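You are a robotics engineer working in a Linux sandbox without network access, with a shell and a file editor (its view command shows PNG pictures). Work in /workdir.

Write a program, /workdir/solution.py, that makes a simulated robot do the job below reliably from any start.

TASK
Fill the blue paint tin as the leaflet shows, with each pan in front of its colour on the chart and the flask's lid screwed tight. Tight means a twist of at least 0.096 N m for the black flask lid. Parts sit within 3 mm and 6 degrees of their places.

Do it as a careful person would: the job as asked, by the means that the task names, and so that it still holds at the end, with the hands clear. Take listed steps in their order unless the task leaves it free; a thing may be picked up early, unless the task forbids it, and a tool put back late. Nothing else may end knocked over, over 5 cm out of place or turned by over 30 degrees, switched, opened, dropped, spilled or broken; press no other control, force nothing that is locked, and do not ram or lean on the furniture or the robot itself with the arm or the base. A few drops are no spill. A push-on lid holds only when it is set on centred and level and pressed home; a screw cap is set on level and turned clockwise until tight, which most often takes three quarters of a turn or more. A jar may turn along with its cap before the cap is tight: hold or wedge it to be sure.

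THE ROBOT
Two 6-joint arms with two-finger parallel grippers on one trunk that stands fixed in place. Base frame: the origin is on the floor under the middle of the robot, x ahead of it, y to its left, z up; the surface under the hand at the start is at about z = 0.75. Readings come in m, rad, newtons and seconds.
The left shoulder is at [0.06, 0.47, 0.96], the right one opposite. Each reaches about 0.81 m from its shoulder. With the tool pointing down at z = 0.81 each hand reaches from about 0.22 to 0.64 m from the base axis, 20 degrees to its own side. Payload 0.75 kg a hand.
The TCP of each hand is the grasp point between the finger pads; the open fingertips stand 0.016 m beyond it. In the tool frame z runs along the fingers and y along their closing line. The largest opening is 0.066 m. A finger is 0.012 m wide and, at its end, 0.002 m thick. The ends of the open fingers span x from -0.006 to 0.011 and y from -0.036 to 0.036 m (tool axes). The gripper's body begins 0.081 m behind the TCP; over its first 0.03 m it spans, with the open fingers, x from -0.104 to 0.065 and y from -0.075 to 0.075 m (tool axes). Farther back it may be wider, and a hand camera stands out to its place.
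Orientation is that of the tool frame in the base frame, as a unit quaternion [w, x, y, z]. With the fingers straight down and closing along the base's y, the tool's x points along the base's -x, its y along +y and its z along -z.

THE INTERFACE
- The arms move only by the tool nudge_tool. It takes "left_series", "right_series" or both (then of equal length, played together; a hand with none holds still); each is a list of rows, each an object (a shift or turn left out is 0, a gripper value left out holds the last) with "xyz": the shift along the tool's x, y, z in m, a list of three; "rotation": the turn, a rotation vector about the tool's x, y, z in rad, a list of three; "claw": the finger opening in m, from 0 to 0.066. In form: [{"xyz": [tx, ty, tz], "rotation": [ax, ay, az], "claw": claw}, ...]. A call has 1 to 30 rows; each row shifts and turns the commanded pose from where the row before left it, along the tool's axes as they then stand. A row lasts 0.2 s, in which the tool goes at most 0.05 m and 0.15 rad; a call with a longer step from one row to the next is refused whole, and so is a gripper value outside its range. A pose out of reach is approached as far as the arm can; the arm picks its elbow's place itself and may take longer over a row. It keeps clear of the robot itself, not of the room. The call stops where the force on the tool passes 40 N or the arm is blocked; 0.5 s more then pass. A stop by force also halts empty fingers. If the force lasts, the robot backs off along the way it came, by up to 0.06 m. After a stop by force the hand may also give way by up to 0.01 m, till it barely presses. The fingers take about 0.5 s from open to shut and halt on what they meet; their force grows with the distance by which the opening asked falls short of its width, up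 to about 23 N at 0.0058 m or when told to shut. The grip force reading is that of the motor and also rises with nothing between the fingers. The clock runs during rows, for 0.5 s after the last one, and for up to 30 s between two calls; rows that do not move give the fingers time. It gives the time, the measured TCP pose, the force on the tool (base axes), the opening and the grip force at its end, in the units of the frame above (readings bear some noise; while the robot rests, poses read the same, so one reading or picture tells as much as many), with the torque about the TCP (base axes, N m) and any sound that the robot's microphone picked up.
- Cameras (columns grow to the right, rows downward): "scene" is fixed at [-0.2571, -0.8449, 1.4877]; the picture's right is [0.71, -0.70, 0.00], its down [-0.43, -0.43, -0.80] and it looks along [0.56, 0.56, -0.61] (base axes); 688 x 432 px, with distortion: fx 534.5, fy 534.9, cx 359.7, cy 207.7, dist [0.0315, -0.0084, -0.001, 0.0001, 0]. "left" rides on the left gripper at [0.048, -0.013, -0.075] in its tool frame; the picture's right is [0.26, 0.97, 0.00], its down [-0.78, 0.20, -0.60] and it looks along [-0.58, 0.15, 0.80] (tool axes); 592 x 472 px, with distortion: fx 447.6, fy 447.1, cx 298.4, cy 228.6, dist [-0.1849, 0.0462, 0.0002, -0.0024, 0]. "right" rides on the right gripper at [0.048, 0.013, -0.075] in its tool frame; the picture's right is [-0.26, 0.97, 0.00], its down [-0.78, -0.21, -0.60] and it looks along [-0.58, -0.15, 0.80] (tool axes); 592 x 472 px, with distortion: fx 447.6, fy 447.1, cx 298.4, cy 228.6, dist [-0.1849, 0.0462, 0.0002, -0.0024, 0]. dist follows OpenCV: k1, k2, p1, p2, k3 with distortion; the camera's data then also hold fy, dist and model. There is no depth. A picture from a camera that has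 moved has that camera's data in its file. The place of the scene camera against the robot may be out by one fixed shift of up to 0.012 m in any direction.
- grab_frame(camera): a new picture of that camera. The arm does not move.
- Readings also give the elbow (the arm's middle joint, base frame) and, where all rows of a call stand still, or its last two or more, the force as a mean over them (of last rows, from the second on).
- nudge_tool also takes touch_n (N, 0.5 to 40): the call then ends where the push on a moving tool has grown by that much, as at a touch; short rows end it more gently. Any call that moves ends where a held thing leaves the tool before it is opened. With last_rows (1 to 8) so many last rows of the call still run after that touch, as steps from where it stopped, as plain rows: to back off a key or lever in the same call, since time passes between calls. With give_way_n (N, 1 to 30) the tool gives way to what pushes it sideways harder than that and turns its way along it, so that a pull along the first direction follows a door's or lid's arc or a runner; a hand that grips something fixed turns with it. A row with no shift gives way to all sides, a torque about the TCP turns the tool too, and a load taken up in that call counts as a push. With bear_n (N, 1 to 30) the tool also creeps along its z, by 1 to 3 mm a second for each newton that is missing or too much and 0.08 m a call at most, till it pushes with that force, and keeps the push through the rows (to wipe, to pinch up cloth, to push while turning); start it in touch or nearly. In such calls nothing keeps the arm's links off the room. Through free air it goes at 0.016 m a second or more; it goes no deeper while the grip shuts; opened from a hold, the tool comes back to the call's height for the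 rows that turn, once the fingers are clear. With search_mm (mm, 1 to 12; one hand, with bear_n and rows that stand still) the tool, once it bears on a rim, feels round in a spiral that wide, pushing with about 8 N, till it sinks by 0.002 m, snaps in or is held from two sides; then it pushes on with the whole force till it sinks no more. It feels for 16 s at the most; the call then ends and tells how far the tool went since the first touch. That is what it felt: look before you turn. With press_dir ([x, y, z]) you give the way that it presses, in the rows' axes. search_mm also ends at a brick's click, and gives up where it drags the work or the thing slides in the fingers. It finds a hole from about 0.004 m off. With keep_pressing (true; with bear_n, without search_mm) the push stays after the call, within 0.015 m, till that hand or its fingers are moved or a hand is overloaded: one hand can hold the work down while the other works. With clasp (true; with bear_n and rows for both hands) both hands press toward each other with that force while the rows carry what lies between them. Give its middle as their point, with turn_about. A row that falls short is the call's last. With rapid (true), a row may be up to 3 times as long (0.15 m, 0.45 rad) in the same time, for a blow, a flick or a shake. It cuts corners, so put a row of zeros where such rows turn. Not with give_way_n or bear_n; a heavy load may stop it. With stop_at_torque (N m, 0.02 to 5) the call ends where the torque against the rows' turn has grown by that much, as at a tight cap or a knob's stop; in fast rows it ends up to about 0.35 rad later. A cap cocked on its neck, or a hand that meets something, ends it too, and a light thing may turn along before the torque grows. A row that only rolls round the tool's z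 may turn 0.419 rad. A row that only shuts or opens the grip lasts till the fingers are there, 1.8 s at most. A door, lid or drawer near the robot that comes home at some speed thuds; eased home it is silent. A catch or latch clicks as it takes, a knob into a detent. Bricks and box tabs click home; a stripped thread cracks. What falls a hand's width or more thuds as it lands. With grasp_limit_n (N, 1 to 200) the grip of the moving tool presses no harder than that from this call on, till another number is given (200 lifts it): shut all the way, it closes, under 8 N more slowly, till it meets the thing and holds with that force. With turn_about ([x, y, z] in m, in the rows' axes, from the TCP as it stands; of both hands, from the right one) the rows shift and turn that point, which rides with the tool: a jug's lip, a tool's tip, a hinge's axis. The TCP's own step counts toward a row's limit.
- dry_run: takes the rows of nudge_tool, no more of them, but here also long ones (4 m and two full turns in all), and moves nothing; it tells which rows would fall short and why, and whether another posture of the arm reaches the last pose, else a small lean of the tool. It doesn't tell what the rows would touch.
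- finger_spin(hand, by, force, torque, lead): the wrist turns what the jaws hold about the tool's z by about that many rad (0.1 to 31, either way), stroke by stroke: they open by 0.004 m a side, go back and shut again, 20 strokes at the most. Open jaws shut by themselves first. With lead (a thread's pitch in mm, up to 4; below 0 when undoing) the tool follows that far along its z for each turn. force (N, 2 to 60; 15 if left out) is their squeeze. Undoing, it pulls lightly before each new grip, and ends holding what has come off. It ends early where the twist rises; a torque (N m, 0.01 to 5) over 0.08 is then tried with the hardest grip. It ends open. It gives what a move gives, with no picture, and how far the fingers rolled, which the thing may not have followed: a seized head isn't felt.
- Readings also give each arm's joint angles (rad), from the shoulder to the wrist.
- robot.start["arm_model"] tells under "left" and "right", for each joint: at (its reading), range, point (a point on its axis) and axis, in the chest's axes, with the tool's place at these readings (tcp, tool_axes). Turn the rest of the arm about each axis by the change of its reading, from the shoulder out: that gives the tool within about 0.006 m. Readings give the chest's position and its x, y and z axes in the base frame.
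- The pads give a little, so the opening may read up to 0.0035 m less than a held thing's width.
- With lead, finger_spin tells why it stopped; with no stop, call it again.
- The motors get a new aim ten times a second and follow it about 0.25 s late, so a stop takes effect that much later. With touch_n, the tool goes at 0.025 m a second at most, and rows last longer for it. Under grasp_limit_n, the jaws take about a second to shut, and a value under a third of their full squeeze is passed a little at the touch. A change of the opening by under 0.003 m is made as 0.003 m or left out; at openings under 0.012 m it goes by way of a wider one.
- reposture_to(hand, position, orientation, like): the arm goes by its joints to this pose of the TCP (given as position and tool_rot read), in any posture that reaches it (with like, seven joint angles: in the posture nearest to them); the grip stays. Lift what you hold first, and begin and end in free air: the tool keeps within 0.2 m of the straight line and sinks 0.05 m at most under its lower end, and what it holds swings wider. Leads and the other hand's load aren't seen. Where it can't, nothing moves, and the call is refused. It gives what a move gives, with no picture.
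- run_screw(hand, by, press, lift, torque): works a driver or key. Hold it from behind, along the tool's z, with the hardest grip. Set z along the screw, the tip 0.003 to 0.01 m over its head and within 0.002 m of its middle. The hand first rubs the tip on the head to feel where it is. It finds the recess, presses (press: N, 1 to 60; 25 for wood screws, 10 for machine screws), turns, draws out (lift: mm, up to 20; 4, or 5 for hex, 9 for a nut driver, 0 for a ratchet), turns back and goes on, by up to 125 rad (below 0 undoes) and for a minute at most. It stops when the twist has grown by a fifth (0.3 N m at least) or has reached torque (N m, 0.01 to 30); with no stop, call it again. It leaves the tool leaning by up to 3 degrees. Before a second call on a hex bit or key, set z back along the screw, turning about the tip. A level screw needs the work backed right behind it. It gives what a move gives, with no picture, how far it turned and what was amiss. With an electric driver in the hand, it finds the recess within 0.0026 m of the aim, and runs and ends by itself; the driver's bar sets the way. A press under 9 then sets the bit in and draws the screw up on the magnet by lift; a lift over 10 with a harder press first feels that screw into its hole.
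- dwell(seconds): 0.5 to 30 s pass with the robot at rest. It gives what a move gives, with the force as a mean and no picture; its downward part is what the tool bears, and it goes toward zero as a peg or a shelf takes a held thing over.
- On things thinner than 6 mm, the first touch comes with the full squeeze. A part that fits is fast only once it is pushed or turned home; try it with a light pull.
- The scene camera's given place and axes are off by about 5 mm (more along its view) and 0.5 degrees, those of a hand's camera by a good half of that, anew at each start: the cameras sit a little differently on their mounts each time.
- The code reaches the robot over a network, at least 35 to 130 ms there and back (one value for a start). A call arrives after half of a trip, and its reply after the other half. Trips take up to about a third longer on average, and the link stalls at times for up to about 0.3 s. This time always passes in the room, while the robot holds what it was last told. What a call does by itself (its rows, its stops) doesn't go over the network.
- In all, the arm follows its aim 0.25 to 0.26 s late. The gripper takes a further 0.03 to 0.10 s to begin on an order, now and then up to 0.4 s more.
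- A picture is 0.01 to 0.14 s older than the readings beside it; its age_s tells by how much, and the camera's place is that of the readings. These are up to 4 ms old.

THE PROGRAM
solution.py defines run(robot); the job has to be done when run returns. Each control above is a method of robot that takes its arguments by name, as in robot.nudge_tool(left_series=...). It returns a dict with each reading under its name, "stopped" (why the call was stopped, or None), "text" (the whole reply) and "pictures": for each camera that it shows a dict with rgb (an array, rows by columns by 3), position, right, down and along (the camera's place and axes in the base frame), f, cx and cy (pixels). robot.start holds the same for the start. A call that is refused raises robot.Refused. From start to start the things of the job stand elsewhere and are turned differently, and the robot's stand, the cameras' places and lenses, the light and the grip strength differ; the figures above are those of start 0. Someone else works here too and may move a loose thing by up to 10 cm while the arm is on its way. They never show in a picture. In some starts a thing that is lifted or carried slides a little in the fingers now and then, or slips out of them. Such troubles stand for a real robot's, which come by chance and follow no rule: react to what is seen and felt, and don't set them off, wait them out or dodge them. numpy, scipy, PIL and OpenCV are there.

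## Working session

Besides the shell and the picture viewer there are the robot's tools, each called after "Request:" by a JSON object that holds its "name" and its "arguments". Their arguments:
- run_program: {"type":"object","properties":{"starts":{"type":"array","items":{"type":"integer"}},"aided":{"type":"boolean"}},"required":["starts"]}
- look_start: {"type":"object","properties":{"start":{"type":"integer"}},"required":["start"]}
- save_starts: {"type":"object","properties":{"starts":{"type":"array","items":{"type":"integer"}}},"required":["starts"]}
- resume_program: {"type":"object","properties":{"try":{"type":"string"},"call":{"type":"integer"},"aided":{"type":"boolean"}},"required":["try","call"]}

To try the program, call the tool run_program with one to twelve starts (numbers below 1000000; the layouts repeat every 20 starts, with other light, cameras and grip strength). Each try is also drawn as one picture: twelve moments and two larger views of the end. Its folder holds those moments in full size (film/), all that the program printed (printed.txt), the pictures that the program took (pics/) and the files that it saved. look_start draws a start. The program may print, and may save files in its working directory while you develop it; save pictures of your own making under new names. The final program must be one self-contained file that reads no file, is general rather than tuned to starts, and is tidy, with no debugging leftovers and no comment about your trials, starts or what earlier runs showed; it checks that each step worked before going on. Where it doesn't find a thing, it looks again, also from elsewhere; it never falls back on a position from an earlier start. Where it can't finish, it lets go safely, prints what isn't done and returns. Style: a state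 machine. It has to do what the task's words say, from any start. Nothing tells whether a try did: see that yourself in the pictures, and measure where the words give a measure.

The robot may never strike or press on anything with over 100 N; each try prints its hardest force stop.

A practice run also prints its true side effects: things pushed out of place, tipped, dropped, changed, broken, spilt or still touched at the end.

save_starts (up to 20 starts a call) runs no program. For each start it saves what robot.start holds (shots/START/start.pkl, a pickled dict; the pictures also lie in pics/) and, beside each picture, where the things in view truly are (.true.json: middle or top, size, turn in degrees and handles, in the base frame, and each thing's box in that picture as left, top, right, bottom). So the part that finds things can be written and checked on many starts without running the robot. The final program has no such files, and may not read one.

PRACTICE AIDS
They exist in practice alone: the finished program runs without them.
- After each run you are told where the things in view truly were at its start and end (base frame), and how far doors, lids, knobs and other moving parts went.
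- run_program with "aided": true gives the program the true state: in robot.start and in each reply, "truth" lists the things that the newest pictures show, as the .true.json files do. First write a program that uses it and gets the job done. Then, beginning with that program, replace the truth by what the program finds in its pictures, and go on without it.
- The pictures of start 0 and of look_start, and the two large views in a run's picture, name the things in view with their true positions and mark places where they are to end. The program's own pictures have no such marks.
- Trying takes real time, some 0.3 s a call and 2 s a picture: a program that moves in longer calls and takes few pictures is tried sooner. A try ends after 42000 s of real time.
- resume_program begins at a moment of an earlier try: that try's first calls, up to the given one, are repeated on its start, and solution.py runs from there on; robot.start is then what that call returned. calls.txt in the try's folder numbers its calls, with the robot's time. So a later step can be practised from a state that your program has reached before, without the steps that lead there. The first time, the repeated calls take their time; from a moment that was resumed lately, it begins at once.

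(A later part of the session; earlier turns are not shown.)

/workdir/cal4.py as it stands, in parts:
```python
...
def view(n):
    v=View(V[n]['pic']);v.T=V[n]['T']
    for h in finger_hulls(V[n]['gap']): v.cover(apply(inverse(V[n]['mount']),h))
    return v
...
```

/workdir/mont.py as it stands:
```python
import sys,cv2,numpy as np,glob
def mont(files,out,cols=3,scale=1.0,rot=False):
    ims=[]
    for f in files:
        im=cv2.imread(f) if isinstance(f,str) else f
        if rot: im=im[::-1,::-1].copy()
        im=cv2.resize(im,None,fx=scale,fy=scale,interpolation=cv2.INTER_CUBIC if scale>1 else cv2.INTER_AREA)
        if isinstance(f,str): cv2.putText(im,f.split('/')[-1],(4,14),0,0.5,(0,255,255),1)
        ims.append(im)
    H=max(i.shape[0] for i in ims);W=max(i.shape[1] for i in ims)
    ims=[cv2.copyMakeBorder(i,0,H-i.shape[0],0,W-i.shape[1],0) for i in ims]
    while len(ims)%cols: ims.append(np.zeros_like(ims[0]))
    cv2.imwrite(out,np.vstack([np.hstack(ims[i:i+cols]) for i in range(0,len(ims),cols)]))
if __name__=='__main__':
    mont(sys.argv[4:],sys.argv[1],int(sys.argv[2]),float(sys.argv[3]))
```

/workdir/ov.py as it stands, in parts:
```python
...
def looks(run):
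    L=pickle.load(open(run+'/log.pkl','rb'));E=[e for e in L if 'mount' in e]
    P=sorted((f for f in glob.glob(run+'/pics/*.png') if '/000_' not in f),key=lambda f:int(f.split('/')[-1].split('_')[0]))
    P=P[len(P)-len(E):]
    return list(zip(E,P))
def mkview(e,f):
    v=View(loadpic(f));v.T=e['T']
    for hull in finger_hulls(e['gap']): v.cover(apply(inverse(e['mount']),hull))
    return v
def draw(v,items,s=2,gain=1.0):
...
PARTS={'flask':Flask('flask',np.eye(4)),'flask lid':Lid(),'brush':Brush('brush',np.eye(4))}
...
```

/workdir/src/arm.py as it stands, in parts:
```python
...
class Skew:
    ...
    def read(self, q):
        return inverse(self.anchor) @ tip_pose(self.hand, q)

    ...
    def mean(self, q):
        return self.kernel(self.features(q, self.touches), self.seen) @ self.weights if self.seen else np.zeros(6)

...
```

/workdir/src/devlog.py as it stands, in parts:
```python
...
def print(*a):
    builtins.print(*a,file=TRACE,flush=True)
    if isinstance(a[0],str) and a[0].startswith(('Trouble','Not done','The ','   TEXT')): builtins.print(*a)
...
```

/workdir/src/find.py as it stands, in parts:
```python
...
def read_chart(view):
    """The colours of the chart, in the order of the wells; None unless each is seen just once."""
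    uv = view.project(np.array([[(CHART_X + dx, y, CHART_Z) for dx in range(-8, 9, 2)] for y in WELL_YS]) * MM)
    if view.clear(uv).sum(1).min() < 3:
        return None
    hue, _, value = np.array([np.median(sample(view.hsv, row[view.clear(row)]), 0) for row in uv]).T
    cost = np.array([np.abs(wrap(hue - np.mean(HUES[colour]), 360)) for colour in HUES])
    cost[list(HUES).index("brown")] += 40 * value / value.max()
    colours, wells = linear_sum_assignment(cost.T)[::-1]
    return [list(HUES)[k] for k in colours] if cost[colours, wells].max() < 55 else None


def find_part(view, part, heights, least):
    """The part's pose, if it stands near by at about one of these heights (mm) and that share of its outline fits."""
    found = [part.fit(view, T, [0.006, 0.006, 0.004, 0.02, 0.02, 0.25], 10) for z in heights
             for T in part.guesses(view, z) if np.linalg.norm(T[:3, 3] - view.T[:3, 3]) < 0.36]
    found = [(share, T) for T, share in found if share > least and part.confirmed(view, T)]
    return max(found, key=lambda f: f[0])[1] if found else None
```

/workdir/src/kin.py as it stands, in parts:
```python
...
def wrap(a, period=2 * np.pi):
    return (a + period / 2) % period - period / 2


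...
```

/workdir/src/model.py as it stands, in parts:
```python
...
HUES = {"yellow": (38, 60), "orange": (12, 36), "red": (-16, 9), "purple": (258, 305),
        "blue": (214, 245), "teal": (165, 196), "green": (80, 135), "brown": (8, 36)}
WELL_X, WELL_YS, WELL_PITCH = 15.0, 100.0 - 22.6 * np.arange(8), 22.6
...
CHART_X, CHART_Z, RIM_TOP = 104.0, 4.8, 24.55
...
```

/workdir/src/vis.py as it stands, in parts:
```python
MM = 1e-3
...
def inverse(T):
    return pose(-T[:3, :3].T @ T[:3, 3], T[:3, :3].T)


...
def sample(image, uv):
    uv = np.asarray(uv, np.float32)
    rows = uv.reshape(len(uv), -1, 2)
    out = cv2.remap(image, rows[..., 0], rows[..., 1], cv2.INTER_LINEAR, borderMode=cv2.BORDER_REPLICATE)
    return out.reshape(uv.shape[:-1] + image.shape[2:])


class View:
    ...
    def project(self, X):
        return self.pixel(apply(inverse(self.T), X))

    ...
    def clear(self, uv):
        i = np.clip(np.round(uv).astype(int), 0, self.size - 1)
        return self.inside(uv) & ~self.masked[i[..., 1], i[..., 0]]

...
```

View /workdir/runs/023_start22/pics/009_left.png

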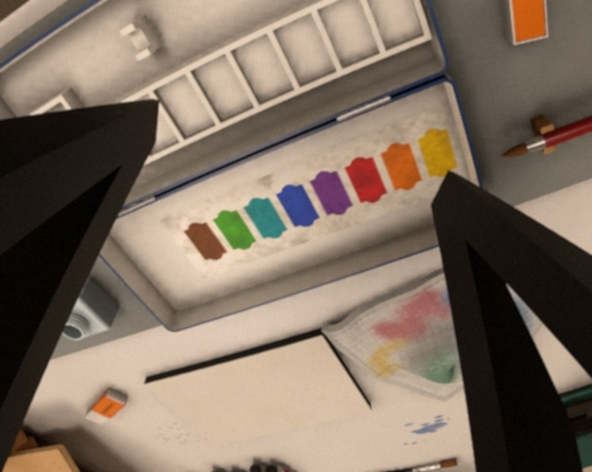

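```bash
cd /workdir && sed -n 1,30p src/model.py && cat > t19.py <<'E'
from ov import *
import glob
e,f=looks('runs/023_start22')[1];v=mkview(e,f)
uv = v.project(np.array([[(CHART_X + dx, y, CHART_Z) for dx in range(-8, 9, 2)] for y in WELL_YS]) * MM)
print(sample(v.hsv,uv)[...,0])
rows=[]
for run in sorted(glob.glob('runs/02[1-3]_start*'))+sorted(glob.glob('runs/01[67]_start*')):
    try: LK=looks(run)
    except Exception as x: continue
    for k in (0,1,2,3):
        e,f=LK[k]
        if not e['anchored']: continue
        v=mkview(e,f)
        uv = v.project(np.array([[(CHART_X + dx, y, CHART_Z) for dx in range(-8, 9, 2)] for y in WELL_YS]) * MM)
        if v.clear(uv).sum(1).min()<3: continue
        rgb=np.array([np.median(sample(v.rgb,row[v.clear(row)]),0) for row in uv],np.float32)
        h=cv2.cvtColor(rgb[None],cv2.COLOR_RGB2HSV)[0]
        rows.append(h);print(run[5:],k,wrap(h[:,0],360).round(),(h[:,2]/h[:,2].max()*100).round()[[0,1,2,7]])
R=np.array(rows);R[...,0]=(R[...,0]+30)%360-30
print(R.min(0).T*[[1],[100],[100]]);print(R.max(0).T*[[1],[100],[100]])
E
python3 t19.py | tail -60
```

```text
# Shapes, in mm. The tin's axes: x toward its open lid, the origin on the board under its middle.
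HUES = {"yellow": (38, 60), "orange": (12, 36), "red": (-16, 9), "purple": (258, 305),
        "blue": (214, 245), "teal": (165, 196), "green": (80, 135), "brown": (8, 36)}
WELL_X, WELL_YS, WELL_PITCH = 15.0, 100.0 - 22.6 * np.arange(8), 22.6
WELL_TOP, WELL_FLOOR = 21.5, 17.0
BAY_Y, BAY_TOP, BAY_FLOOR = -92.8, 16.5, 4.5
CLIP_X, CLIP_YS, CLIP_TOP, CLIP_SEAT = -25.0, (-15.1, 74.8), 25.4, 20.0
CHART_X, CHART_Z, RIM_TOP = 104.0, 4.8, 24.55
TIN_BOX = block(CHART_X / 2, 0, 0, RIM_TOP, CHART_X / 2 + 51, 117)
BOARD_BOX = block(53, 0, -6, 0, 113, 310)


def tin_edges():
    rows = [frame(WELL_X, WELL_YS.mean(), WELL_TOP, 18.25, 91.85, 1, LIGHT, spacing=4),
            frame(0, BAY_Y, BAY_TOP, 18.35, 18.35, -1, LIGHT, spacing=3),
            frame(0, BAY_Y, BAY_TOP, 21.2, 21.2, 1, LIGHT, spacing=3),
            frame(0, 0, RIM_TOP, 49.0, 115.0, 1, WARM, spacing=5, trim=8),
            frame(CHART_X, 0, RIM_TOP, 49.0, 115.0, 1, WARM, spacing=5, trim=8)]
    for y in WELL_YS:
        rows.append(frame(WELL_X, y, WELL_TOP, 15.4, 9.9, -1, LIGHT, spacing=3.5, trim=1.5))
        for s in (-1, 1):
            rows.append(edge((CHART_X - 10, y + s * 8.75, CHART_Z), (CHART_X + 10, y + s * 8.75, CHART_Z),
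                             -s * EY, CHROMA, spacing=3))
            rows.append(edge((CHART_X + s * 16.6, y - 1.8, CHART_Z), (CHART_X + s * 16.6, y + 1.8, CHART_Z),
                             -s * EX, CHROMA))
    for y in CLIP_YS:
        rows += [frame(CLIP_X + s * 6.7, y, CLIP_TOP, 1.5, 3.75, 1, LIGHT, spacing=1.8) for s in (-1, 1)]
    return np.vstack(rows)
[[ 48.4  48.3  48.3  48.3  48.   48.1  48.1  48.4  48.3]
 [ 25.7  25.7  26.   26.2  26.1  26.3  26.3  26.3  26.5]
 [292.4  90.  168.8   0.8   0.2   0.2   0.4 359.9 359.8]
 [279.7 279.4 279.1 279.5 278.3 279.9 279.6 279.2 279.7]
 [228.1 228.1 228.5 228.  228.1 228.  228.6 228.5 228.4]
 [186.  186.6 186.1 184.8 185.5 186.5 185.9 186.6 186.3]
 [105.5 105.6 105.4 105.1 105.3 105.6 105.6 105.4 106. ]
 [ 21.8  21.6  22.   21.9  21.2  21.6  21.6  21.2  21.6]]
021_start11 0 [  49.   28.   -1.  -80. -134. -174.  105.   23.] [ 93. 100.  81.  56.]
021_start11 2 [  48.   26.   -1.  -81. -132. -174.  106.   21.] [ 98. 100.  75.  53.]
021_start6 0 [  49.   28.   -0.  -80. -134. -175.  104.   24.] [ 94. 100.  81.  56.]
021_start6 1 [  49.   27.   -0.  -81. -132. -174.  106.   21.] [ 98. 100.  79.  54.]
021_start6 3 [  50.   30.   -0.  -80. -135. -175.  103.   25.] [ 97. 100.  77.  44.]
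021_start7 1 [  49.   27.   -1.  -82. -133. -174.  108.   21.] [ 95. 100.  78.  54.]
021_start8 0 [  49.   28.   -1.  -82. -134. -174.  106.   23.] [ 95. 100.  79.  53.]
021_start8 2 [  49.   26.   -1.  -82. -132. -174.  106.   21.] [ 97. 100.  74.  53.]
022_start12 1 [  48.   25.   -2.  -83. -133. -174.  107.   21.] [ 98. 100.  81.  64.]
022_start12 3 [  50.   29.   -2.  -81. -134. -174.  106.   22.] [ 97. 100.  79.  42.]
022_start13 0 [  49.   28.   -1.  -82. -134. -174.  106.   22.] [ 96. 100.  79.  51.]
022_start13 1 [  49.   27.   -1.  -82. -133. -173.  106.   22.] [ 98. 100.  78.  53.]
022_start13 3 [  49.   28.   -1.  -80. -134. -174.  105.   22.] [ 98. 100.  74.  38.]
022_start14 0 [  49.   28.   -1.  -80. -134. -174.  106.   23.] [ 93. 100.  80.  50.]
022_start14 1 [  49.   26.   -2.  -82. -133. -174.  107.   22.] [ 97. 100.  78.  50.]
022_start14 3 [  49.   29.   -1.  -81. -135. -174.  105.   23.] [ 98. 100.  75.  41.]
022_start15 0 [  49.   28.   -1.  -80. -134. -174.  103.   25.] [ 93. 100.  78.  52.]
022_start15 1 [  49.   27.   -0.  -81. -132. -173.  106.   24.] [ 97. 100.  79.  52.]
022_start15 3 [  50.   29.   -1.  -79. -135. -174.  103.   25.] [ 97. 100.  76.  43.]Traceback (most recent call last):
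  File "/workdir/t19.py", line 11, in <module>
    e,f=LK[k]
        ~~^^^
IndexError: list index out of range
```

```bash
cd /workdir && python3 - <<'E'
import re
s=open('src/find.py').read()
a=s.index("    hue, _, value = np.array([np.median");b=s.index("def find_part")
s=s[:a]+'''    rgb = np.array([[np.median(sample(view.rgb, row[view.clear(row)]), 0) for row in uv]], np.float32)
    hue, _, value = cv2.cvtColor(rgb, cv2.COLOR_RGB2HSV)[0].T
    miss = np.abs(wrap(hue[:, None] - [np.mean(hues) for hues in HUES.values()], 360))
    too_light = np.outer(value / value.max(), [40 * (colour == "brown") for colour in HUES])
    wells, colours = linear_sum_assignment(miss + too_light)
    return [list(HUES)[k] for k in colours] if miss[wells, colours].max() < 16 else None


'''+s[b:]
open('src/find.py','w').write(s)
E
grep -n "hsv" src/{vis,model,arm,find,plan,job}.py
cat > t19.py <<'E'
from ov import *
import glob,collections
c=collections.Counter()
for run in sorted(glob.glob('runs/02[1-3]_start*'))+sorted(glob.glob('runs/01[67]_start*')):
    try: LK=looks(run)
    except Exception as x: continue
    for k,(e,f) in enumerate(LK[:6]):
        if not e['anchored']: continue
        v=mkview(e,f)
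        uv = v.project(np.array([[(CHART_X + dx, y, CHART_Z) for dx in range(-8, 9, 2)] for y in WELL_YS]) * MM)
        r=read_chart(v)
        key='hidden' if v.clear(uv).sum(1).min()<3 else 'none' if r is None else 'ok' if r==list(HUES) else 'WRONG'
        c[key]+=1
        if key in('none','WRONG'): print(run,k,key,r)
print(c)
E
python3 t19.py
for r in 18 21 25; do echo == $r; grep -n -B14 -A22 "Trouble" runs/023_start$r/trace.txt | cut -c1-150; done
```

```text
src/vis.py:88:        self.hsv = cv2.cvtColor(self.rgb, cv2.COLOR_RGB2HSV)
src/vis.py:125:        hue, saturation, value = np.moveaxis(self.hsv, 2, 0)
src/vis.py:152:        plain = (self.hsv[..., 1] < 0.45) & ~self.masked
src/model.py:174:        value = view.hsv[..., 2]
src/model.py:252:        return matched(view, T, self.MOUTH) > 0.6 and np.median(sample(view.hsv[..., 1], uv[view.clear(uv)])) < 0.27
src/model.py:284:        spots = view.spots(-view.hsv[..., 2], -np.arange(0.16, 0.7, 0.05), (z + 8) * MM, (22, 50), (18, 40))
src/model.py:289:        _, saturation, value = np.median(sample(view.hsv, uv), 0)
src/arm.py:306:        dark = cv2.GaussianBlur(np.minimum(view.hsv[..., 2], 0.45), (0, 0), 1.5)
Counter({'hidden': 79, 'ok': 72})
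== 18
344-     twists [ 9.  8.  6. 10. 10.  9.  7. 10.  7.  7. 12. 12. 19.  9.] 38 [ -0.4 -91.7  31.5  -0.    0.  -89.5]
345-REGRIP flask lid
346-     move 10 [ 0.2  0.   0.4  1.4 -4.3  1.8] q3 0.86
347-   look 76 right True [-0.2 -0.2  0.   0.  -0.  -0.1] t 449.8
348-TURN flask lid
349-     twists [ 7. 12. 12. 19.  9. 10.  8.  8. 10.  7.  9. 15. 15.  5.] 47 [ -1.  -91.3  31.5   0.2  -0.1 -89.3]
350-REGRIP flask lid
351-     move 10 [-0.1 -0.1  0.1 -1.4  2.9 -3.8] q3 0.84
352-   look 77 right True [-0.3 -0.4 -0.   0.  -0.1  0.2] t 470.6
353-TURN flask lid
354-     twists [ 7.  9. 15. 15.  5. 10.  9.  4.  5.  9.  6. 20. 27. 32.] 56 [ -0.8 -91.4  31.2  -0.3  -0.1 -89.2]
355-RELEASE flask lid
356-   look 78 right True [ 1.4 -1.4 -0.2 -2.2  0.5  3.2] t 488.1
357-     fit flask lid 0.0 None
358:Trouble: the flask lid is not where it was put
359-RECOVER flask lid
360-PLAN flask lid left cost -0.0 tilt 0 final
361-PICK flask lid
362-   look 79 left True [-2.3 -1.  -0.1  0.4 -0.1 -4.1] t 504.4
363-     fit flask lid 1.0 [  0.7 -92.4  32.   -0.1  -0.5 -89.2]
364-     seen []
365-     move 10 [-0.   0.2  0.5 -0.9  1.8 -2.8] q3 1.35
366-   look 80 left True [-0.   0.1  0.  -0.5 -1.3  0.1] t 506.3
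367-     fit flask lid 0.96 [  0.5 -92.4  31.5  -0.3  -0.4 -89.2]
368-     move 10 [-0.4  1.1  0.3  0.2  1.4 -2.6] q3 1.36
369-     gap 26.7 held [-0.   0.5  0.3 -0.  -0.   0. ]
370-TURN flask lid
371-     twists [ 9. 15. 15.  5. 10.  9.  4.  5.  9.  6. 20. 27. 32. 27.] 57 [  0.8 -92.3  30.9   0.1  -0.1 -94.1]
372-RELEASE flask lid
373-   look 81 left True [-0.1 -0.  -0.  -0.2  0.3  0.7] t 513.1
374-     fit flask lid 0.98 [  0.5 -92.4  31.4  -0.1  -0.2 -94.1]
375-INSPECT None
376-   look 82 left True [-0.7 -2.  -0.  -1.3  0.5 -5. ] t 519.3
377-     fit yellow pan 1.0 [ 15.2 100.6  16.8  -0.1   0.1   0.1]
378-     fit orange pan 1.0 [15.2 77.9 16.8 -0.   0.1  0. ]
379-     fit red pan 1.0 [15.3 54.9 16.5 -0.1  0.2  0.2]
380-     fit purple pan 1.0 [15.2 32.4 16.3  0.   0.3 -0.1]
== 21
340-     gap 7.8 held [ 0.2  0.2  0.7  0.   0.  -0. ]
341-CARRY brush
342-   look 77 left True [ 0.3  0.8 -0.2  3.1 -1.3  0.7] t 396.7
343-     fit brush 1.0 [-26.4  31.   42.8   0.3  -0.   -0.1]
344-     fit brush 1.0 [-26.4  30.8  42.7   0.6  -0.   -0.1]
345-LAY_IN brush
346-     move 8 [-1.3  0.9 -0.4  7.3  2.2  2.5] q3 1.16
347-     move 8 [-0.1  0.1 -0.2  1.   0.4 -2.4] q3 1.16
348-   look 78 left True [-0.1 -0.1 -0.1  0.2 -0.6  0.2] t 399.5
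349-     fit brush 1.0 [-25.3  29.9  32.2   0.1  -0.   -0.1]
350-     fit brush 1.0 [-25.3  29.9  32.1  -0.   -0.   -0.1]
351-     move 2 [ 0.   1.2  0.9  3.3  0.4 -3.4] q3 1.17
352-   look 79 left False [0. 0. 0. 0. 0. 0.] t 401.7
353-   look 80 left True [ 0.6  0.4 -0.4  1.2 -0.3  0.8] t 406.5
354:Trouble: the tin was not seen where it had been
355-RECOVER brush
356-CARRY brush
357-   look 81 left True [-0.   0.   0.1 -0.2 -0.1 -1. ] t 411.1
358-     fit brush 1.0 [-24.1  29.9  43.7  -0.1  -0.1   0. ]
359-     fit brush 1.0 [-24.1  29.9  43.7  -0.2  -0.1   0. ]
360-LAY_IN brush
361-     move 8 [ 0.5  0.  -0.6 -0.6 -1.4 -2.4] q3 1.16
362-   look 82 left True [ 0.1  0.  -0.   0.1  0.1  1. ] t 412.7
363-     fit brush 1.0 [-24.4  29.9  31.9  -0.   -0.1  -0.1]
364-     fit brush 1.0 [-24.4  29.9  31.9  -0.1  -0.1  -0. ]
365-     move 2 [ 0.3 -0.7  1.  -2.   0.  -1.7] q3 1.16
366-   look 83 left True [ 0.1 -0.   0.   0.1  0.  -0.5] t 414.8
367-     fit brush 1.0 [-24.7  29.3  25.   -0.1   0.   -0.1]
368-     fit brush 1.0 [-24.7  29.5  24.9  -0.4   0.   -0. ]
369-RELEASE brush
370-   look 84 left True [-0.1  0.1  0.   0.1  0.2 -0.5] t 419.1
371-     fit brush 1.0 [-25.   26.   20.5  -0.   -0.   -0. ]
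372-     fit brush 1.0 [-24.6  28.9  24.4   0.   -0.    0. ]
373-PLAN flask right cost 0.0 tilt 0 final
374-PICK flask
375-   look 85 right False [0. 0. 0. 0. 0. 0.] t 431.2
376-     fit flask 1.0 [ 114.6 -175.1    0.4    0.1   -0.1  -90.3]
== 25
169-     move 1.5 [ 1.1 -1.8  1.9 -4.8 -5.1  2.4] q3 1.39
170-   look 41 left True [ 0.3 -0.1 -0.  -0.2  0.1  1.2] t 225.2
171-     fit purple pan 0.98 [15.  31.7 18.8 -7.1 -4.1  0.1]
172-     fit purple pan 0.98 [15.  31.3 18.4 -7.8 -4.1  0.1]
173-RELEASE purple pan
174-   look 42 left True [-0.1 -0.1 -0.1  0.2  0.1 -0.6] t 228.0
175-     fit purple pan 1.0 [15.1 32.3 17.4  0.3 -0.2  0.1]
176-PLAN blue pan left cost 8.3 tilt 25 final
177-PICK blue pan
178-   look 43 left False [0. 0. 0. 0. 0. 0.] t 231.1
179-     fit blue pan 1.0 [ -18.7 -165.7    0.3    0.3   -0.1   -4.2]
180-     seen []
181-     move 10 [-1.5  0.3 -3.1  1.1  2.4 -3.4] q3 0.72
182-     move 10 [ 3.2 -1.3  5.3 -4.9 -8.4  1. ] q3 0.69
183:Trouble: the left hand is held back
184-RECOVER blue pan
185-     move 10 [  2.6  -2.8   3.9 -11.4  -8.4   1.9] q3 0.66
186-PLAN blue pan right cost 11.0 tilt 5 [ -38. -137.    0.    0.    0.    0.]
187-PICK blue pan
188-   look 44 right True [ 0.3 -0.5  0.1  0.   0.2 -3.4] t 248.9
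189-     fit blue pan 1.0 [ -18.7 -165.5   -0.2   -0.6   -0.    -4.2]
190-     seen []
191-     move 10 [-0.1 -0.5 -0.5 -0.3  2.  -3.1] q3 1.07
192-   look 45 right True [ 0.   0.2  0.1 -0.5  0.7 -0.3] t 251.5
193-     fit blue pan 1.0 [ -18.7 -165.6   -0.1   -0.7   -0.2   -4.2]
194-     move 10 [-0.5 -0.4 -0.  -3.8  4.6 -0.9] q3 1.07
195-     gap 28.7 held [ 0.   0.7  0.4  0.2 -0.   0. ]
196-CARRY blue pan
197-   look 46 right True [ 0.2 -0.5 -0.1  0.2  0.1 -0.3] t 256.8
198-     fit blue pan 0.98 [ -38.6 -135.8   39.6    0.    -0.2    0.4]
199-     fit blue pan 1.0 [ -38.6 -136.6   40.6   -1.1   -0.2    0.4]
200-SET_DOWN blue pan
201-     move 10 [-0.5  1.1  0.5  0.4 -5.2  4.5] q3 1.01
202-   look 47 right True [ 0.1 -0.1 -0.1 -0.3  0.1  0.1] t 258.8
203-     fit blue pan 0.98 [ -38.5 -136.     4.8   -0.1   -0.3    0.3]
204-     fit blue pan 1.0 [ -38.5 -136.7    5.7   -1.1   -0.3    0.3]
205-     move 3 [-0.3  0.9 -0.  -3.4 -3.9  3.9] q3 1.01
```

```bash
cd /workdir && sed -n 30,300p src/model.py
```

```text
    return np.vstack(rows)


def tin_blocks():
    blocks = [block(WELL_X, WELL_YS.mean(), 0, WELL_TOP - 0.1, 18.2, 91.8)]
    for s in (-1, 1):
        for x in (0, CHART_X):
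            blocks += [block(x + s * 50, 0, 0, RIM_TOP - 0.1, 0.9, 115), block(x, s * 116, 0, RIM_TOP - 0.1, 49, 0.9)]
        blocks += [block(s * 19.8, BAY_Y, 0, BAY_TOP - 0.1, 1.3, 21.1), block(0, BAY_Y + s * 19.8, 0, BAY_TOP - 0.1, 21.1, 1.3)]
        blocks += [block(CLIP_X + s * 6.7, y, 0, CLIP_TOP - 0.1, 1.4, 3.7) for y in CLIP_YS]
    return blocks


TIN_EDGES, TIN_BLOCKS = tin_edges(), tin_blocks()


def tin_model(eye):
    return TIN_EDGES[~hidden(TIN_EDGES[:, :3], eye, TIN_BLOCKS)]


def finger_edges(gap):
    """The outline of both fingertips, in the axes of the point between them."""
    rows = []
    for s in (-1, 1):
        front, rear = np.array([4.97, s * (gap / 2 - 0.13), 0]), np.array([-4.97, s * (gap / 2 - 0.13), 0])
        outer = front + s * 1.62 * EY
        rows += [edge(outer, outer + 23 * np.array([0.207, s * 0.415, -1]), EX + s * EY, LIGHT, spacing=1.6, trim=2),
                 edge(front, rear, -s * EY, LIGHT, spacing=1.1),
                 edge(rear, rear + 28 * np.array([-0.337, s * 0.088, -1]), -s * EY, LIGHT, spacing=2, trim=2)]
    return np.vstack(rows)


def finger_points(gap, side, backs):
    return np.array([(x, side * (gap / 2 + y), -back) for back in backs
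                     for x in (5 + 0.21 * back, 0, -5 - 0.34 * back) for y in (0.07 * back, 1.7 + 0.43 * back)]) * MM


def finger_hulls(gap):
    hulls = []
    for s in (-1, 1):
        base = [(x, s * (gap / 2 + y), z) for x, z in ((-20, -75), (15, -54), (22, -60), (23, -66)) for y in (6, 60)]
        hulls += [finger_points(gap, s, (0, 72)), np.array(base) * MM]
    return hulls


TILTS = np.radians([0, 5, 10, 15, 20, 25])
HAND_POINTS = np.vstack([corners(block(-23.5, 0, -126, -96, 84.5, 75)), corners(block(0, 0, -240, -126, 40, 40))])


class Part:
    """A loose part of the job: its shape, how it is recognised, where it lies and where it belongs."""

    slides = ((0.001, 0.008), (0.004, 0.15))

    def __init__(self, name, home):
        self.name, self.home = name, home
        self.pose, self.hint, self.done = None, None, False
        self.troubles, self.failed = 0, []

    def hull(self):
        return corners(self.box)

    def hold(self, yaw, tilt):
        """The fingertips' pose on the part."""
        return pose(EZ * (self.grip_z + 3 * np.sin(tilt)) * MM, facing(yaw, tilt))

    def holds(self, side, final):
        """The ways for this side's hand to hold it, each with its cost; more are allowed short of its home."""
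        yaws, tilts = ((-side, side), TILTS) if final else ((-side, 0), np.r_[TILTS, -TILTS[2:4]])
        return [((tilt / 0.2) ** 2 + 5 * (yaw == side), self.hold(yaw * np.pi / 2, tilt)) for yaw in yaws for tilt in tilts]

    def width(self, hold):
        return np.abs(hold[:3, 1]) @ (self.box[1] - self.box[0]) / MM

    def confirmed(self, view, T):
        return True

    def fit(self, view, T, spread, search):
        """The pose near T at which the part's outline lies on the picture's edges, and the share matched."""
        def unhidden(eye):
            edges = self.edges(eye)
            return edges[~hidden(apply(T, edges[:, :3]), view.T[:3, 3], TIN_BLOCKS)]

        best = (None, 0.0)
        for rank in range(3):
            if best[1] < 0.9:
                fit = align(view, inverse(view.T) @ T, unhidden, spread, (8, 5, 3, 2, 2), search, rank)
                if fit.share > max(self.share, best[1]) and fit.count >= 25:
                    best = (view.T @ fit.C, fit.share)
        return best

    def fit_resting(self, view, T, spread, search):
        return self.fit(view, T, spread, search)[0]

    def seated(self, T):
        off = difference(T, self.home)
        return np.abs(off[:3]).max() < 2.2 * MM and np.linalg.norm(off[3:]) < 0.07

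    def nearest_turn(self, T, to):
        return min((T @ flat(0, 0, 0, turn) for turn in self.turns), key=lambda U: abs(wrap(heading(U) - heading(to))))


class Block(Part):
    """A part with square sides that goes into a close-fitting recess, one corner first."""

    def leaning(self, side, offset, depth):
        """Its pose with the low corner so many mm inside the recess's corner and below its rim."""
        corner = self.box[1] * [-1, side, 0]
        about_y, about_x = 2.3 * MM / (2 * self.box[1, :2] - 2 * MM)
        place = corner + np.array([offset, -side * offset, self.rim - depth]) * MM - EZ * self.home[2, 3]
        return self.home @ pose(place, exp(-about_y * EY) @ exp(-side * about_x * EX)) @ pose(-corner)


class Pan(Block):
    box = block(0, 0, 0, 13, 15, 9.5)
    turns, grip_z, rest_z, rim, share = (0, np.pi), 7.0, 0.0, WELL_TOP, 0.75
    PAINT = frame(0, 0, 12.3, 13.8, 8.3, 1, VIVID, spacing=1.2)
    BORDER = frame(0, 0, 12.1, 14.0, 8.5, -1, PALE, spacing=1.2)

    def __init__(self, colour, y):
        super().__init__(colour + " pan", flat(WELL_X, y, WELL_FLOOR))
        self.colour = colour

    def edges(self, eye):
        return self.PAINT

    def fit(self, view, T, spread, search):
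        """The paint is told by its colour; from close by the white border gives a truer outline."""
        T, share = super().fit(view, T, spread, search)
        if T is not None and np.linalg.norm(T[:3, 3] - view.T[:3, 3]) < 0.19:
            T = view.T @ align(view, inverse(view.T) @ T, lambda eye: self.BORDER, spread, (3, 2)).C
        return T, share

    def guesses(self, view, z):
        return [flat(*middle, z, yaw + turn)
                for middle, yaw, length, width, _ in view.patches(view.tinted(HUES[self.colour]), (z + 12.4) * MM)
                if 15 < length < 34 and 9 < width < 21 for turn in (0, np.pi / 2)[:1 + (length < 21)]]

    def shade(self, view, T):
        """The paint's brightness against that of the pan's white rim."""
        inward = self.PAINT[:, None, 6:9] * MM
        rim = view.project(apply(T, self.PAINT[:, None, :3] - inward * np.array([0.3, 0.7, 1.1])[:, None]))
        paint = view.project(apply(T, self.PAINT[:, None, :3] + inward * 2.5))
        seen = view.clear(rim).all(1) & view.clear(paint).all(1)
        value = view.hsv[..., 2]
        return np.median(sample(value, paint)[seen, 0] / sample(value, rim)[seen].max(1)) if seen.any() else 0.8

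    def confirmed(self, view, T):
        uv = view.project(apply(T, self.PAINT[:, :3] + self.PAINT[:, 6:9] * 3 * MM))
        behind = view.on_plane(uv, CHART_Z * MM).mean(0) / MM
        if np.hypot(behind[0] - CHART_X, behind[1] - self.home[1, 3] / MM) < 9:
            return False
        uv = uv[view.clear(uv)]
        if not len(uv) or sample(view.tinted(HUES[self.colour], 0.15).astype(np.float32), uv).mean() < 0.6:
            return False
        return self.colour not in ("orange", "brown") or (self.shade(view, T) > 0.88) == (self.colour == "orange")


class Brush(Part):
    box = block(0, 0, -4.5, 4.5, 4.5, 75)
    turns, grip_z, rest_z, share = (0,), -4.5, 14.6, 0.7
    slides = ((0.0003, 0.008), (0.0005, 0.15))
    FERRULE = -48.6

    def holds(self, side, final):
        """The camera has to face the ferrule. The handle is round, so the hand may lean to either side."""
        return [((tilt / 0.2) ** 2 + (roll / 0.15) ** 2, pose(0 * EZ, exp(roll * EY)) @ self.hold(-np.pi / 2, tilt))
                for roll in (0, 0.15, 0.3, -0.25) for tilt in TILTS]

    def width(self, hold):
        return 2 * self.box[1, 0] / MM

    def fit_resting(self, view, T, spread, search):
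        """Its width gives its height only roughly: it lies on the board, on its rests or in the clips."""
        T, _ = self.fit(view, T, np.r_[spread[:2], 0.006, spread[3:]], search)
        if T is None:
            return None
        z = min((self.box[1, 2], self.rest_z * MM, self.home[2, 3]), key=lambda z: abs(z - T[2, 3]))
        return self.fit(view, raised(level(T), (z - T[2, 3]) / MM), [0.004, 0.004, 0.0002, 0.004, 0.004, 0.05], search)[0]

    def seated(self, T):
        off = difference(T, self.home)
        return np.abs(off[:3]).max() < 1.8 * MM and abs(off[5]) < 0.025

    def edges(self, eye):
        side = np.cross(EY, eye) / np.linalg.norm(np.cross(EY, eye))
        rows = [edge(s * 4.2 * side - 40 * EY, s * 4.2 * side + 40 * EY, -s * side, WARM, 2) for s in (-1, 1)]
        for angle in np.linspace(-0.8, 0.8, 12):
            out = np.cross(side, EY) * np.cos(angle) + side * np.sin(angle)
            rows.append([np.r_[(out * 3.9 + self.FERRULE * EY) * MM, np.cross(EY, out), EY, WARM]])
        return np.vstack(rows)

    def guesses(self, view, z):
        return [flat(*middle, z + self.rest_z, yaw + turn) @ flat(0, -length / 2 - self.FERRULE - 2, 0)
                for middle, yaw, length, width, _ in view.patches(view.tinted(HUES["red"], 0.4), (z + self.rest_z) * MM)
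                if 35 < length < 150 and 5 < width < 14 for turn in (-np.pi / 2, np.pi / 2)]

    def confirmed(self, view, T):
        """The handle has to end in the grey ferrule, and that in the bristles."""
        uv = view.project(apply(T, np.outer([-42, -55.5, -66], EY * MM)))
        handle, ferrule, bristles = sample(view.channels[VIVID], uv)
        return view.clear(uv).all() and min(handle, bristles) > max(ferrule + 0.08, 0.25)


class Flask(Block):
    box = block(0, 0, 0, 24.5, 18, 18)
    turns, grip_z, rest_z, rim, share = np.arange(4) * np.pi / 2, 15.5, 0.0, BAY_TOP, 0.6
    MOUTH = ring(7.48, 36, -1, LIGHT)

    def hull(self):
        return np.vstack([corners(self.box), ring(10, 36, 1, LIGHT, 8)[:, :3]])

    def edges(self, eye):
        return np.vstack([box_outline(eye, 18, 24.3, 1.2, COOL), self.MOUTH])

    def guesses(self, view, z):
        spots = view.spots(view.channels[COOL], np.arange(0.06, 0.46, 0.04), (z + 16) * MM, (30, 75), (22, 55))
        return [flat(*middle, z, yaw + turn) for middle, yaw in spots for turn in (0, -0.5, 0.5)]

    def confirmed(self, view, T):
        """Its mouth has to be in the picture, on a pale top."""
        uv = view.project(apply(T, ring(14, 24, 1, LIGHT)[:, :3]))
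        return matched(view, T, self.MOUTH) > 0.6 and np.median(sample(view.hsv[..., 1], uv[view.clear(uv)])) < 0.27


class Lid(Part):
    box = block(0, 0, 0, 14, 14, 14)
    turns, grip_z, rest_z, share = np.arange(24) * np.pi / 12, 5.0, 0.0, 0.7

    def __init__(self):
        super().__init__("flask lid", flat(0, BAY_Y, BAY_FLOOR + 26.5))
        self.twists, self.tight = [], False

    def on_neck(self, T):
        off = difference(T, self.home) / MM
        return np.hypot(*off[:2]) < 4 and -5 < off[2] < 7.5

    def on_thread(self, T):
        off = difference(T, self.home) / MM
        return np.hypot(*off[:2]) < 2 and off[2] < 6 and T[2, 2] > np.cos(0.06)

    def seated(self, T):
        return self.tight and super().seated(T @ flat(0, 0, 0, -heading(T)))

    def rises(self, count):
        """By how much the last readings of the twist exceed that of the freely running thread."""
        return np.array(self.twists[-count:]) - np.median(self.twists[:24]) if len(self.twists) > count else np.zeros(1)

    def edges(self, eye):
        top, foot = ring(13.75, 13.6, -1, LIGHT, 56), ring(13.5, 0, -1, LIGHT, 56)
        near = np.sum((eye - top[:, :3]) * top[:, 6:9], 1) > 0
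        return np.vstack([top[~near], foot[near]])

    def guesses(self, view, z):
        spots = view.spots(-view.hsv[..., 2], -np.arange(0.16, 0.7, 0.05), (z + 8) * MM, (22, 50), (18, 40))
        return [flat(*middle, z) for middle, _ in spots]

    def confirmed(self, view, T):
        uv = view.project(apply(T, ring(9, 14.1, 1, LIGHT, 12)[:, :3]))
        _, saturation, value = np.median(sample(view.hsv, uv), 0)
        eye = apply(inverse(T), view.T[:3, 3])
        return value < 0.65 and saturation * value < 0.1 and matched(view, T, self.edges(eye)) > 0.5
```

```bash
cd /workdir && sed -n 140,320p src/vis.py; cat > t20.py <<'E'
from ov import *
ims=[]
for run,k in (('023_start16',75),('023_start21',79),('023_start18',78),('023_start25',43)):
    LK=looks('runs/'+run);e,f=LK[k-1];v=mkview(e,f);items=[(np.eye(4),tin_model)]
    if e['held'] is not None: items.append((v.T@inverse(e['mount'])@e['held'],PARTS[e['part']].edges))
    if e['part']=='flask lid': items.append((PARTS['flask lid'].home,PARTS['flask lid'].edges))
    ims.append(draw(v,items,1.3))
mont(ims,'v/c.png',2)
E
python3 t20.py
```

```text
        for contour in cv2.findContours(mask, cv2.RETR_LIST, cv2.CHAIN_APPROX_NONE)[0]:
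            if len(contour) < 20:
                continue
            points = (self.on_plane(contour[:, 0], z)[:, :2] / MM).astype(np.float32)
            middle, (a, b), angle = cv2.minAreaRect(points)
            found.append((np.array(middle), np.radians(angle + 90 * (b > a)), max(a, b), min(a, b),
                          cv2.contourArea(points) / max(a * b, 1e-6)))
        return found

    def spots(self, image, levels, z, lengths, widths):
        """Middle and heading of the compact patches of this size that stand out at any of the levels."""
        soft = cv2.GaussianBlur(image, (0, 0), 1.5)
        plain = (self.hsv[..., 1] < 0.45) & ~self.masked
        found = []
        for least in levels:
            found += [(-fill, tuple(middle), yaw) for middle, yaw, length, width, fill
                      in self.patches((soft > least) & plain, z)
                      if lengths[0] < length < lengths[1] and widths[0] < width < widths[1] and fill > 0.55]
        kept = []
        for _, middle, yaw in sorted(found):
            if all(np.linalg.norm(np.subtract(middle, other)) > 5 for other, _ in kept):
                kept.append((middle, yaw))
        return kept[:10]


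def edge(a, b, high, channel, spacing=2.5, trim=1.0):
    """Rows [point, tangent, side on which the channel is higher, channel] along an edge given in mm."""
    a, b = np.array(a, float), np.array(b, float)
    length = np.linalg.norm(b - a)
    t = (b - a) / length
    s = np.linspace(trim, length - trim, max(2, int(length / spacing)))
    return np.array([np.r_[(a + t * d) * MM, t, high, channel] for d in s])


def frame(x, y, z, hx, hy, inward, channel, **options):
    """The four edges of a level rectangle; inward is 1 if the channel is higher inside it."""
    rows = []
    for s in (-1, 1):
        rows.append(edge((x + s * hx, y - hy, z), (x + s * hx, y + hy, z), -s * inward * EX, channel, **options))
        rows.append(edge((x - hx, y + s * hy, z), (x + hx, y + s * hy, z), -s * inward * EY, channel, **options))
    return np.vstack(rows)


def ring(radius, z, inward, channel, count=40):
    a = np.arange(count) * 2 * np.pi / count
    out = np.c_[np.cos(a), np.sin(a), 0 * a]
    return np.c_[(out * radius + z * EZ) * MM, np.cross(EZ, out), -inward * out, np.full(count, channel)]


def box_outline(eye, half, top, radius, channel):
    """The silhouette of an upright square box with rounded edges; the channel is higher inside it."""
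    core, rows = half - radius, []
    for k in range(4):
        out, along = core * exp(k * np.pi / 2 * EZ)[:, :2].T
        seen, next_seen = (eye @ side > core ** 2 * MM for side in (out, along))
        low, high = out + radius * EZ, out + (top - radius) * EZ
        middle = low if seen else high
        for a, b in [(middle - along, middle + along), (low + along, high + along)][:1 + (seen != next_seen)]:
            n = np.cross(b - a, eye / MM - a)
            n *= np.sign(n @ (a - top / 2 * EZ)) / np.linalg.norm(n)
            rows.append(edge(a + radius * n, b + radius * n, -n, channel, 2))
    return np.vstack(rows)


def block(x, y, z0, z1, hx, hy):
    return np.array([[x - hx, y - hy, z0], [x + hx, y + hy, z1]]) * MM


def corners(box):
    return np.array([[box[i, 0], box[j, 1], box[k, 2]] for i in (0, 1) for j in (0, 1) for k in (0, 1)])


def distance(X, box):
    """The least distance from the points to the box."""
    return np.linalg.norm(np.maximum(np.maximum(box[0] - X, X - box[1]), 0), axis=1).min()


def hidden(X, eye, blocks):
    """Which points lie behind one of the blocks, seen from the eye."""
    d = eye - X
    d = d / np.linalg.norm(d, axis=1)[:, None] + 1e-12
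    t = (np.asarray(blocks)[None] - (X + d * 0.4 * MM)[:, None, None]) / d[:, None, None]
    near, far = t.min(2).max(2), t.max(2).min(2)
    return np.any(far > np.maximum(near, 0), 1)


def outline(view, C, edges):
    """Pixels and picture normals (toward the higher side) of edges, C taking them to camera axes."""
    uv = view.pixel(apply(C, edges[:, :3]))
    t = view.pixel(apply(C, edges[:, :3] + edges[:, 3:6] * MM)) - uv
    side = view.pixel(apply(C, edges[:, :3] + edges[:, 6:9] * MM)) - uv
    n = np.c_[-t[:, 1], t[:, 0]] / (np.linalg.norm(t, axis=1)[:, None] + 1e-9)
    return uv, n * np.sign(np.sum(n * side, 1))[:, None]


def seek(view, uv, n, channel, reach):
    """Distance along each normal to the best rising edge, and that edge's strength."""
    s = np.arange(-reach - 2, reach + 3)
    t = np.c_[-n[:, 1], n[:, 0]]
    grid = uv[:, None, None] + s[None, :, None, None] * n[:, None, None] \
        + np.array([-2, 0, 2])[None, None, :, None] * t[:, None, None]
    profile = np.zeros(grid.shape[:2])
    for c in np.unique(channel):
        profile[channel == c] = sample(view.channels[int(c)], grid[channel == c]).mean(2)
    rise = profile[:, 2:] - profile[:, :-2]
    mid = rise[:, 1:-1]
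    peak = view.clear(grid[:, 2:-2, 1]) & (mid >= rise[:, :-2]) & (mid >= rise[:, 2:]) & (mid > 0)
    worth = np.where(peak, np.sqrt(np.clip(mid, 0, 0.25)) * np.exp(-0.6 * (s[2:-2] / reach) ** 2), 0)
    k = worth.argmax(1)
    i = np.arange(len(k))
    a, b, c = rise[i, k], rise[i, k + 1], rise[i, k + 2]
    offset = s[2:-2][k] + 0.5 * (a - c) / np.minimum(a - 2 * b + c, -1e-9)
    return np.where(peak[i, k], offset, 0), np.where(peak[i, k], b, 0)


def matched(view, T, edges):
    """The share of these edges, of a thing at T, that the picture shows."""
    offset, strength = seek(view, *outline(view, inverse(view.T) @ T, edges), edges[:, 9], 2)
    return np.mean((np.abs(offset) < 1.2) & (strength > 0.018))


def best_shift(view, uv, n, channel, reach, rank):
    """The shift of the whole outline, in pixels, that puts most of it on edges; with a rank, a next best one."""
    s = np.arange(-reach, reach + 1, 2)
    shifts = np.stack(np.meshgrid(s, s), -1).reshape(-1, 2)
    score = np.zeros(len(shifts))
    for c in np.unique(channel):
        soft = cv2.GaussianBlur(view.channels[int(c)], (0, 0), 2.0)
        at = np.round(uv[channel == c]).astype(int)[:, None] + shifts[None]
        i = np.clip(at, 0, view.size - 1)
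        slope = sum(cv2.Sobel(soft, cv2.CV_32F, 1 - k, k)[i[..., 1], i[..., 0]] * n[channel == c, k, None]
                    for k in (0, 1))
        score += (np.tanh(slope / 0.12) * view.clear(at)).sum(0)
    score *= np.exp(-0.1 * np.sum(shifts ** 2, 1) / reach ** 2)
    for _ in range(rank):
        score[np.linalg.norm(shifts - shifts[score.argmax()], axis=1) < 9] = -np.inf
    return shifts[score.argmax()]


Fit = namedtuple("Fit", "C covariance share count")


def align(view, C, model, spread, reaches=(10, 6, 4, 3, 2), search=0, rank=0):
    """Fits the pose C (model to camera) of a model to the picture's edges.

    model gives the edges seen from an eye. spread is the covariance of the first guess in the
    model's axes, or its six deviations. share is the part of the outline in view that was matched.
    """
    prior = C
    weight = np.linalg.inv(spread if np.ndim(spread) == 2 else np.diag(np.square(spread)))
    for reach in ((0,) if search else ()) + tuple(reaches):
        edges = model(inverse(C)[:3, 3])
        edges = edges[view.clear(view.pixel(apply(C, edges[:, :3])))]
        if len(edges) < 8:
            return Fit(prior, np.linalg.inv(weight), 0.0, 0)
        uv, n = outline(view, C, edges)
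        if reach:
            offset, strength = seek(view, uv, n, edges[:, 9], reach)
        else:
            offset, strength = n @ best_shift(view, uv, n, edges[:, 9], search, rank), np.ones(len(uv))
        goal = np.sum(uv * n, 1) + offset
        trust = np.clip((strength - 0.012) / 0.06, 0, 1)
        for _ in range(3):
            now, *nudged = (np.sum(view.pixel(apply(T, edges[:, :3])) * n, 1) for T in [C] + [C @ N for N in NUDGES])
            J = (np.array(nudged) - now).T / 1e-5
            r = goal - now
            scale = max(0.5, 0.25 * reach, np.median(np.abs(r[trust >= trust.mean()]))) if reach else 20
            w = trust / (1 + (r / scale) ** 2) ** 2 / min(scale, 2) ** 2 / 2
            H = J.T @ (J * w[:, None]) + weight
            C = C @ step(np.linalg.solve(H, J.T @ (w * r) - weight @ unstep(inverse(prior) @ C)))
    count = int(np.sum((np.abs(r) < np.where(edges[:, 9] == COOL, 2.2, 1.2)) & (trust > 0.1)))
    return Fit(C, np.linalg.inv(H), count / len(edges), count)


NUDGES = [step(d * 1e-5) for d in np.eye(6)]
```

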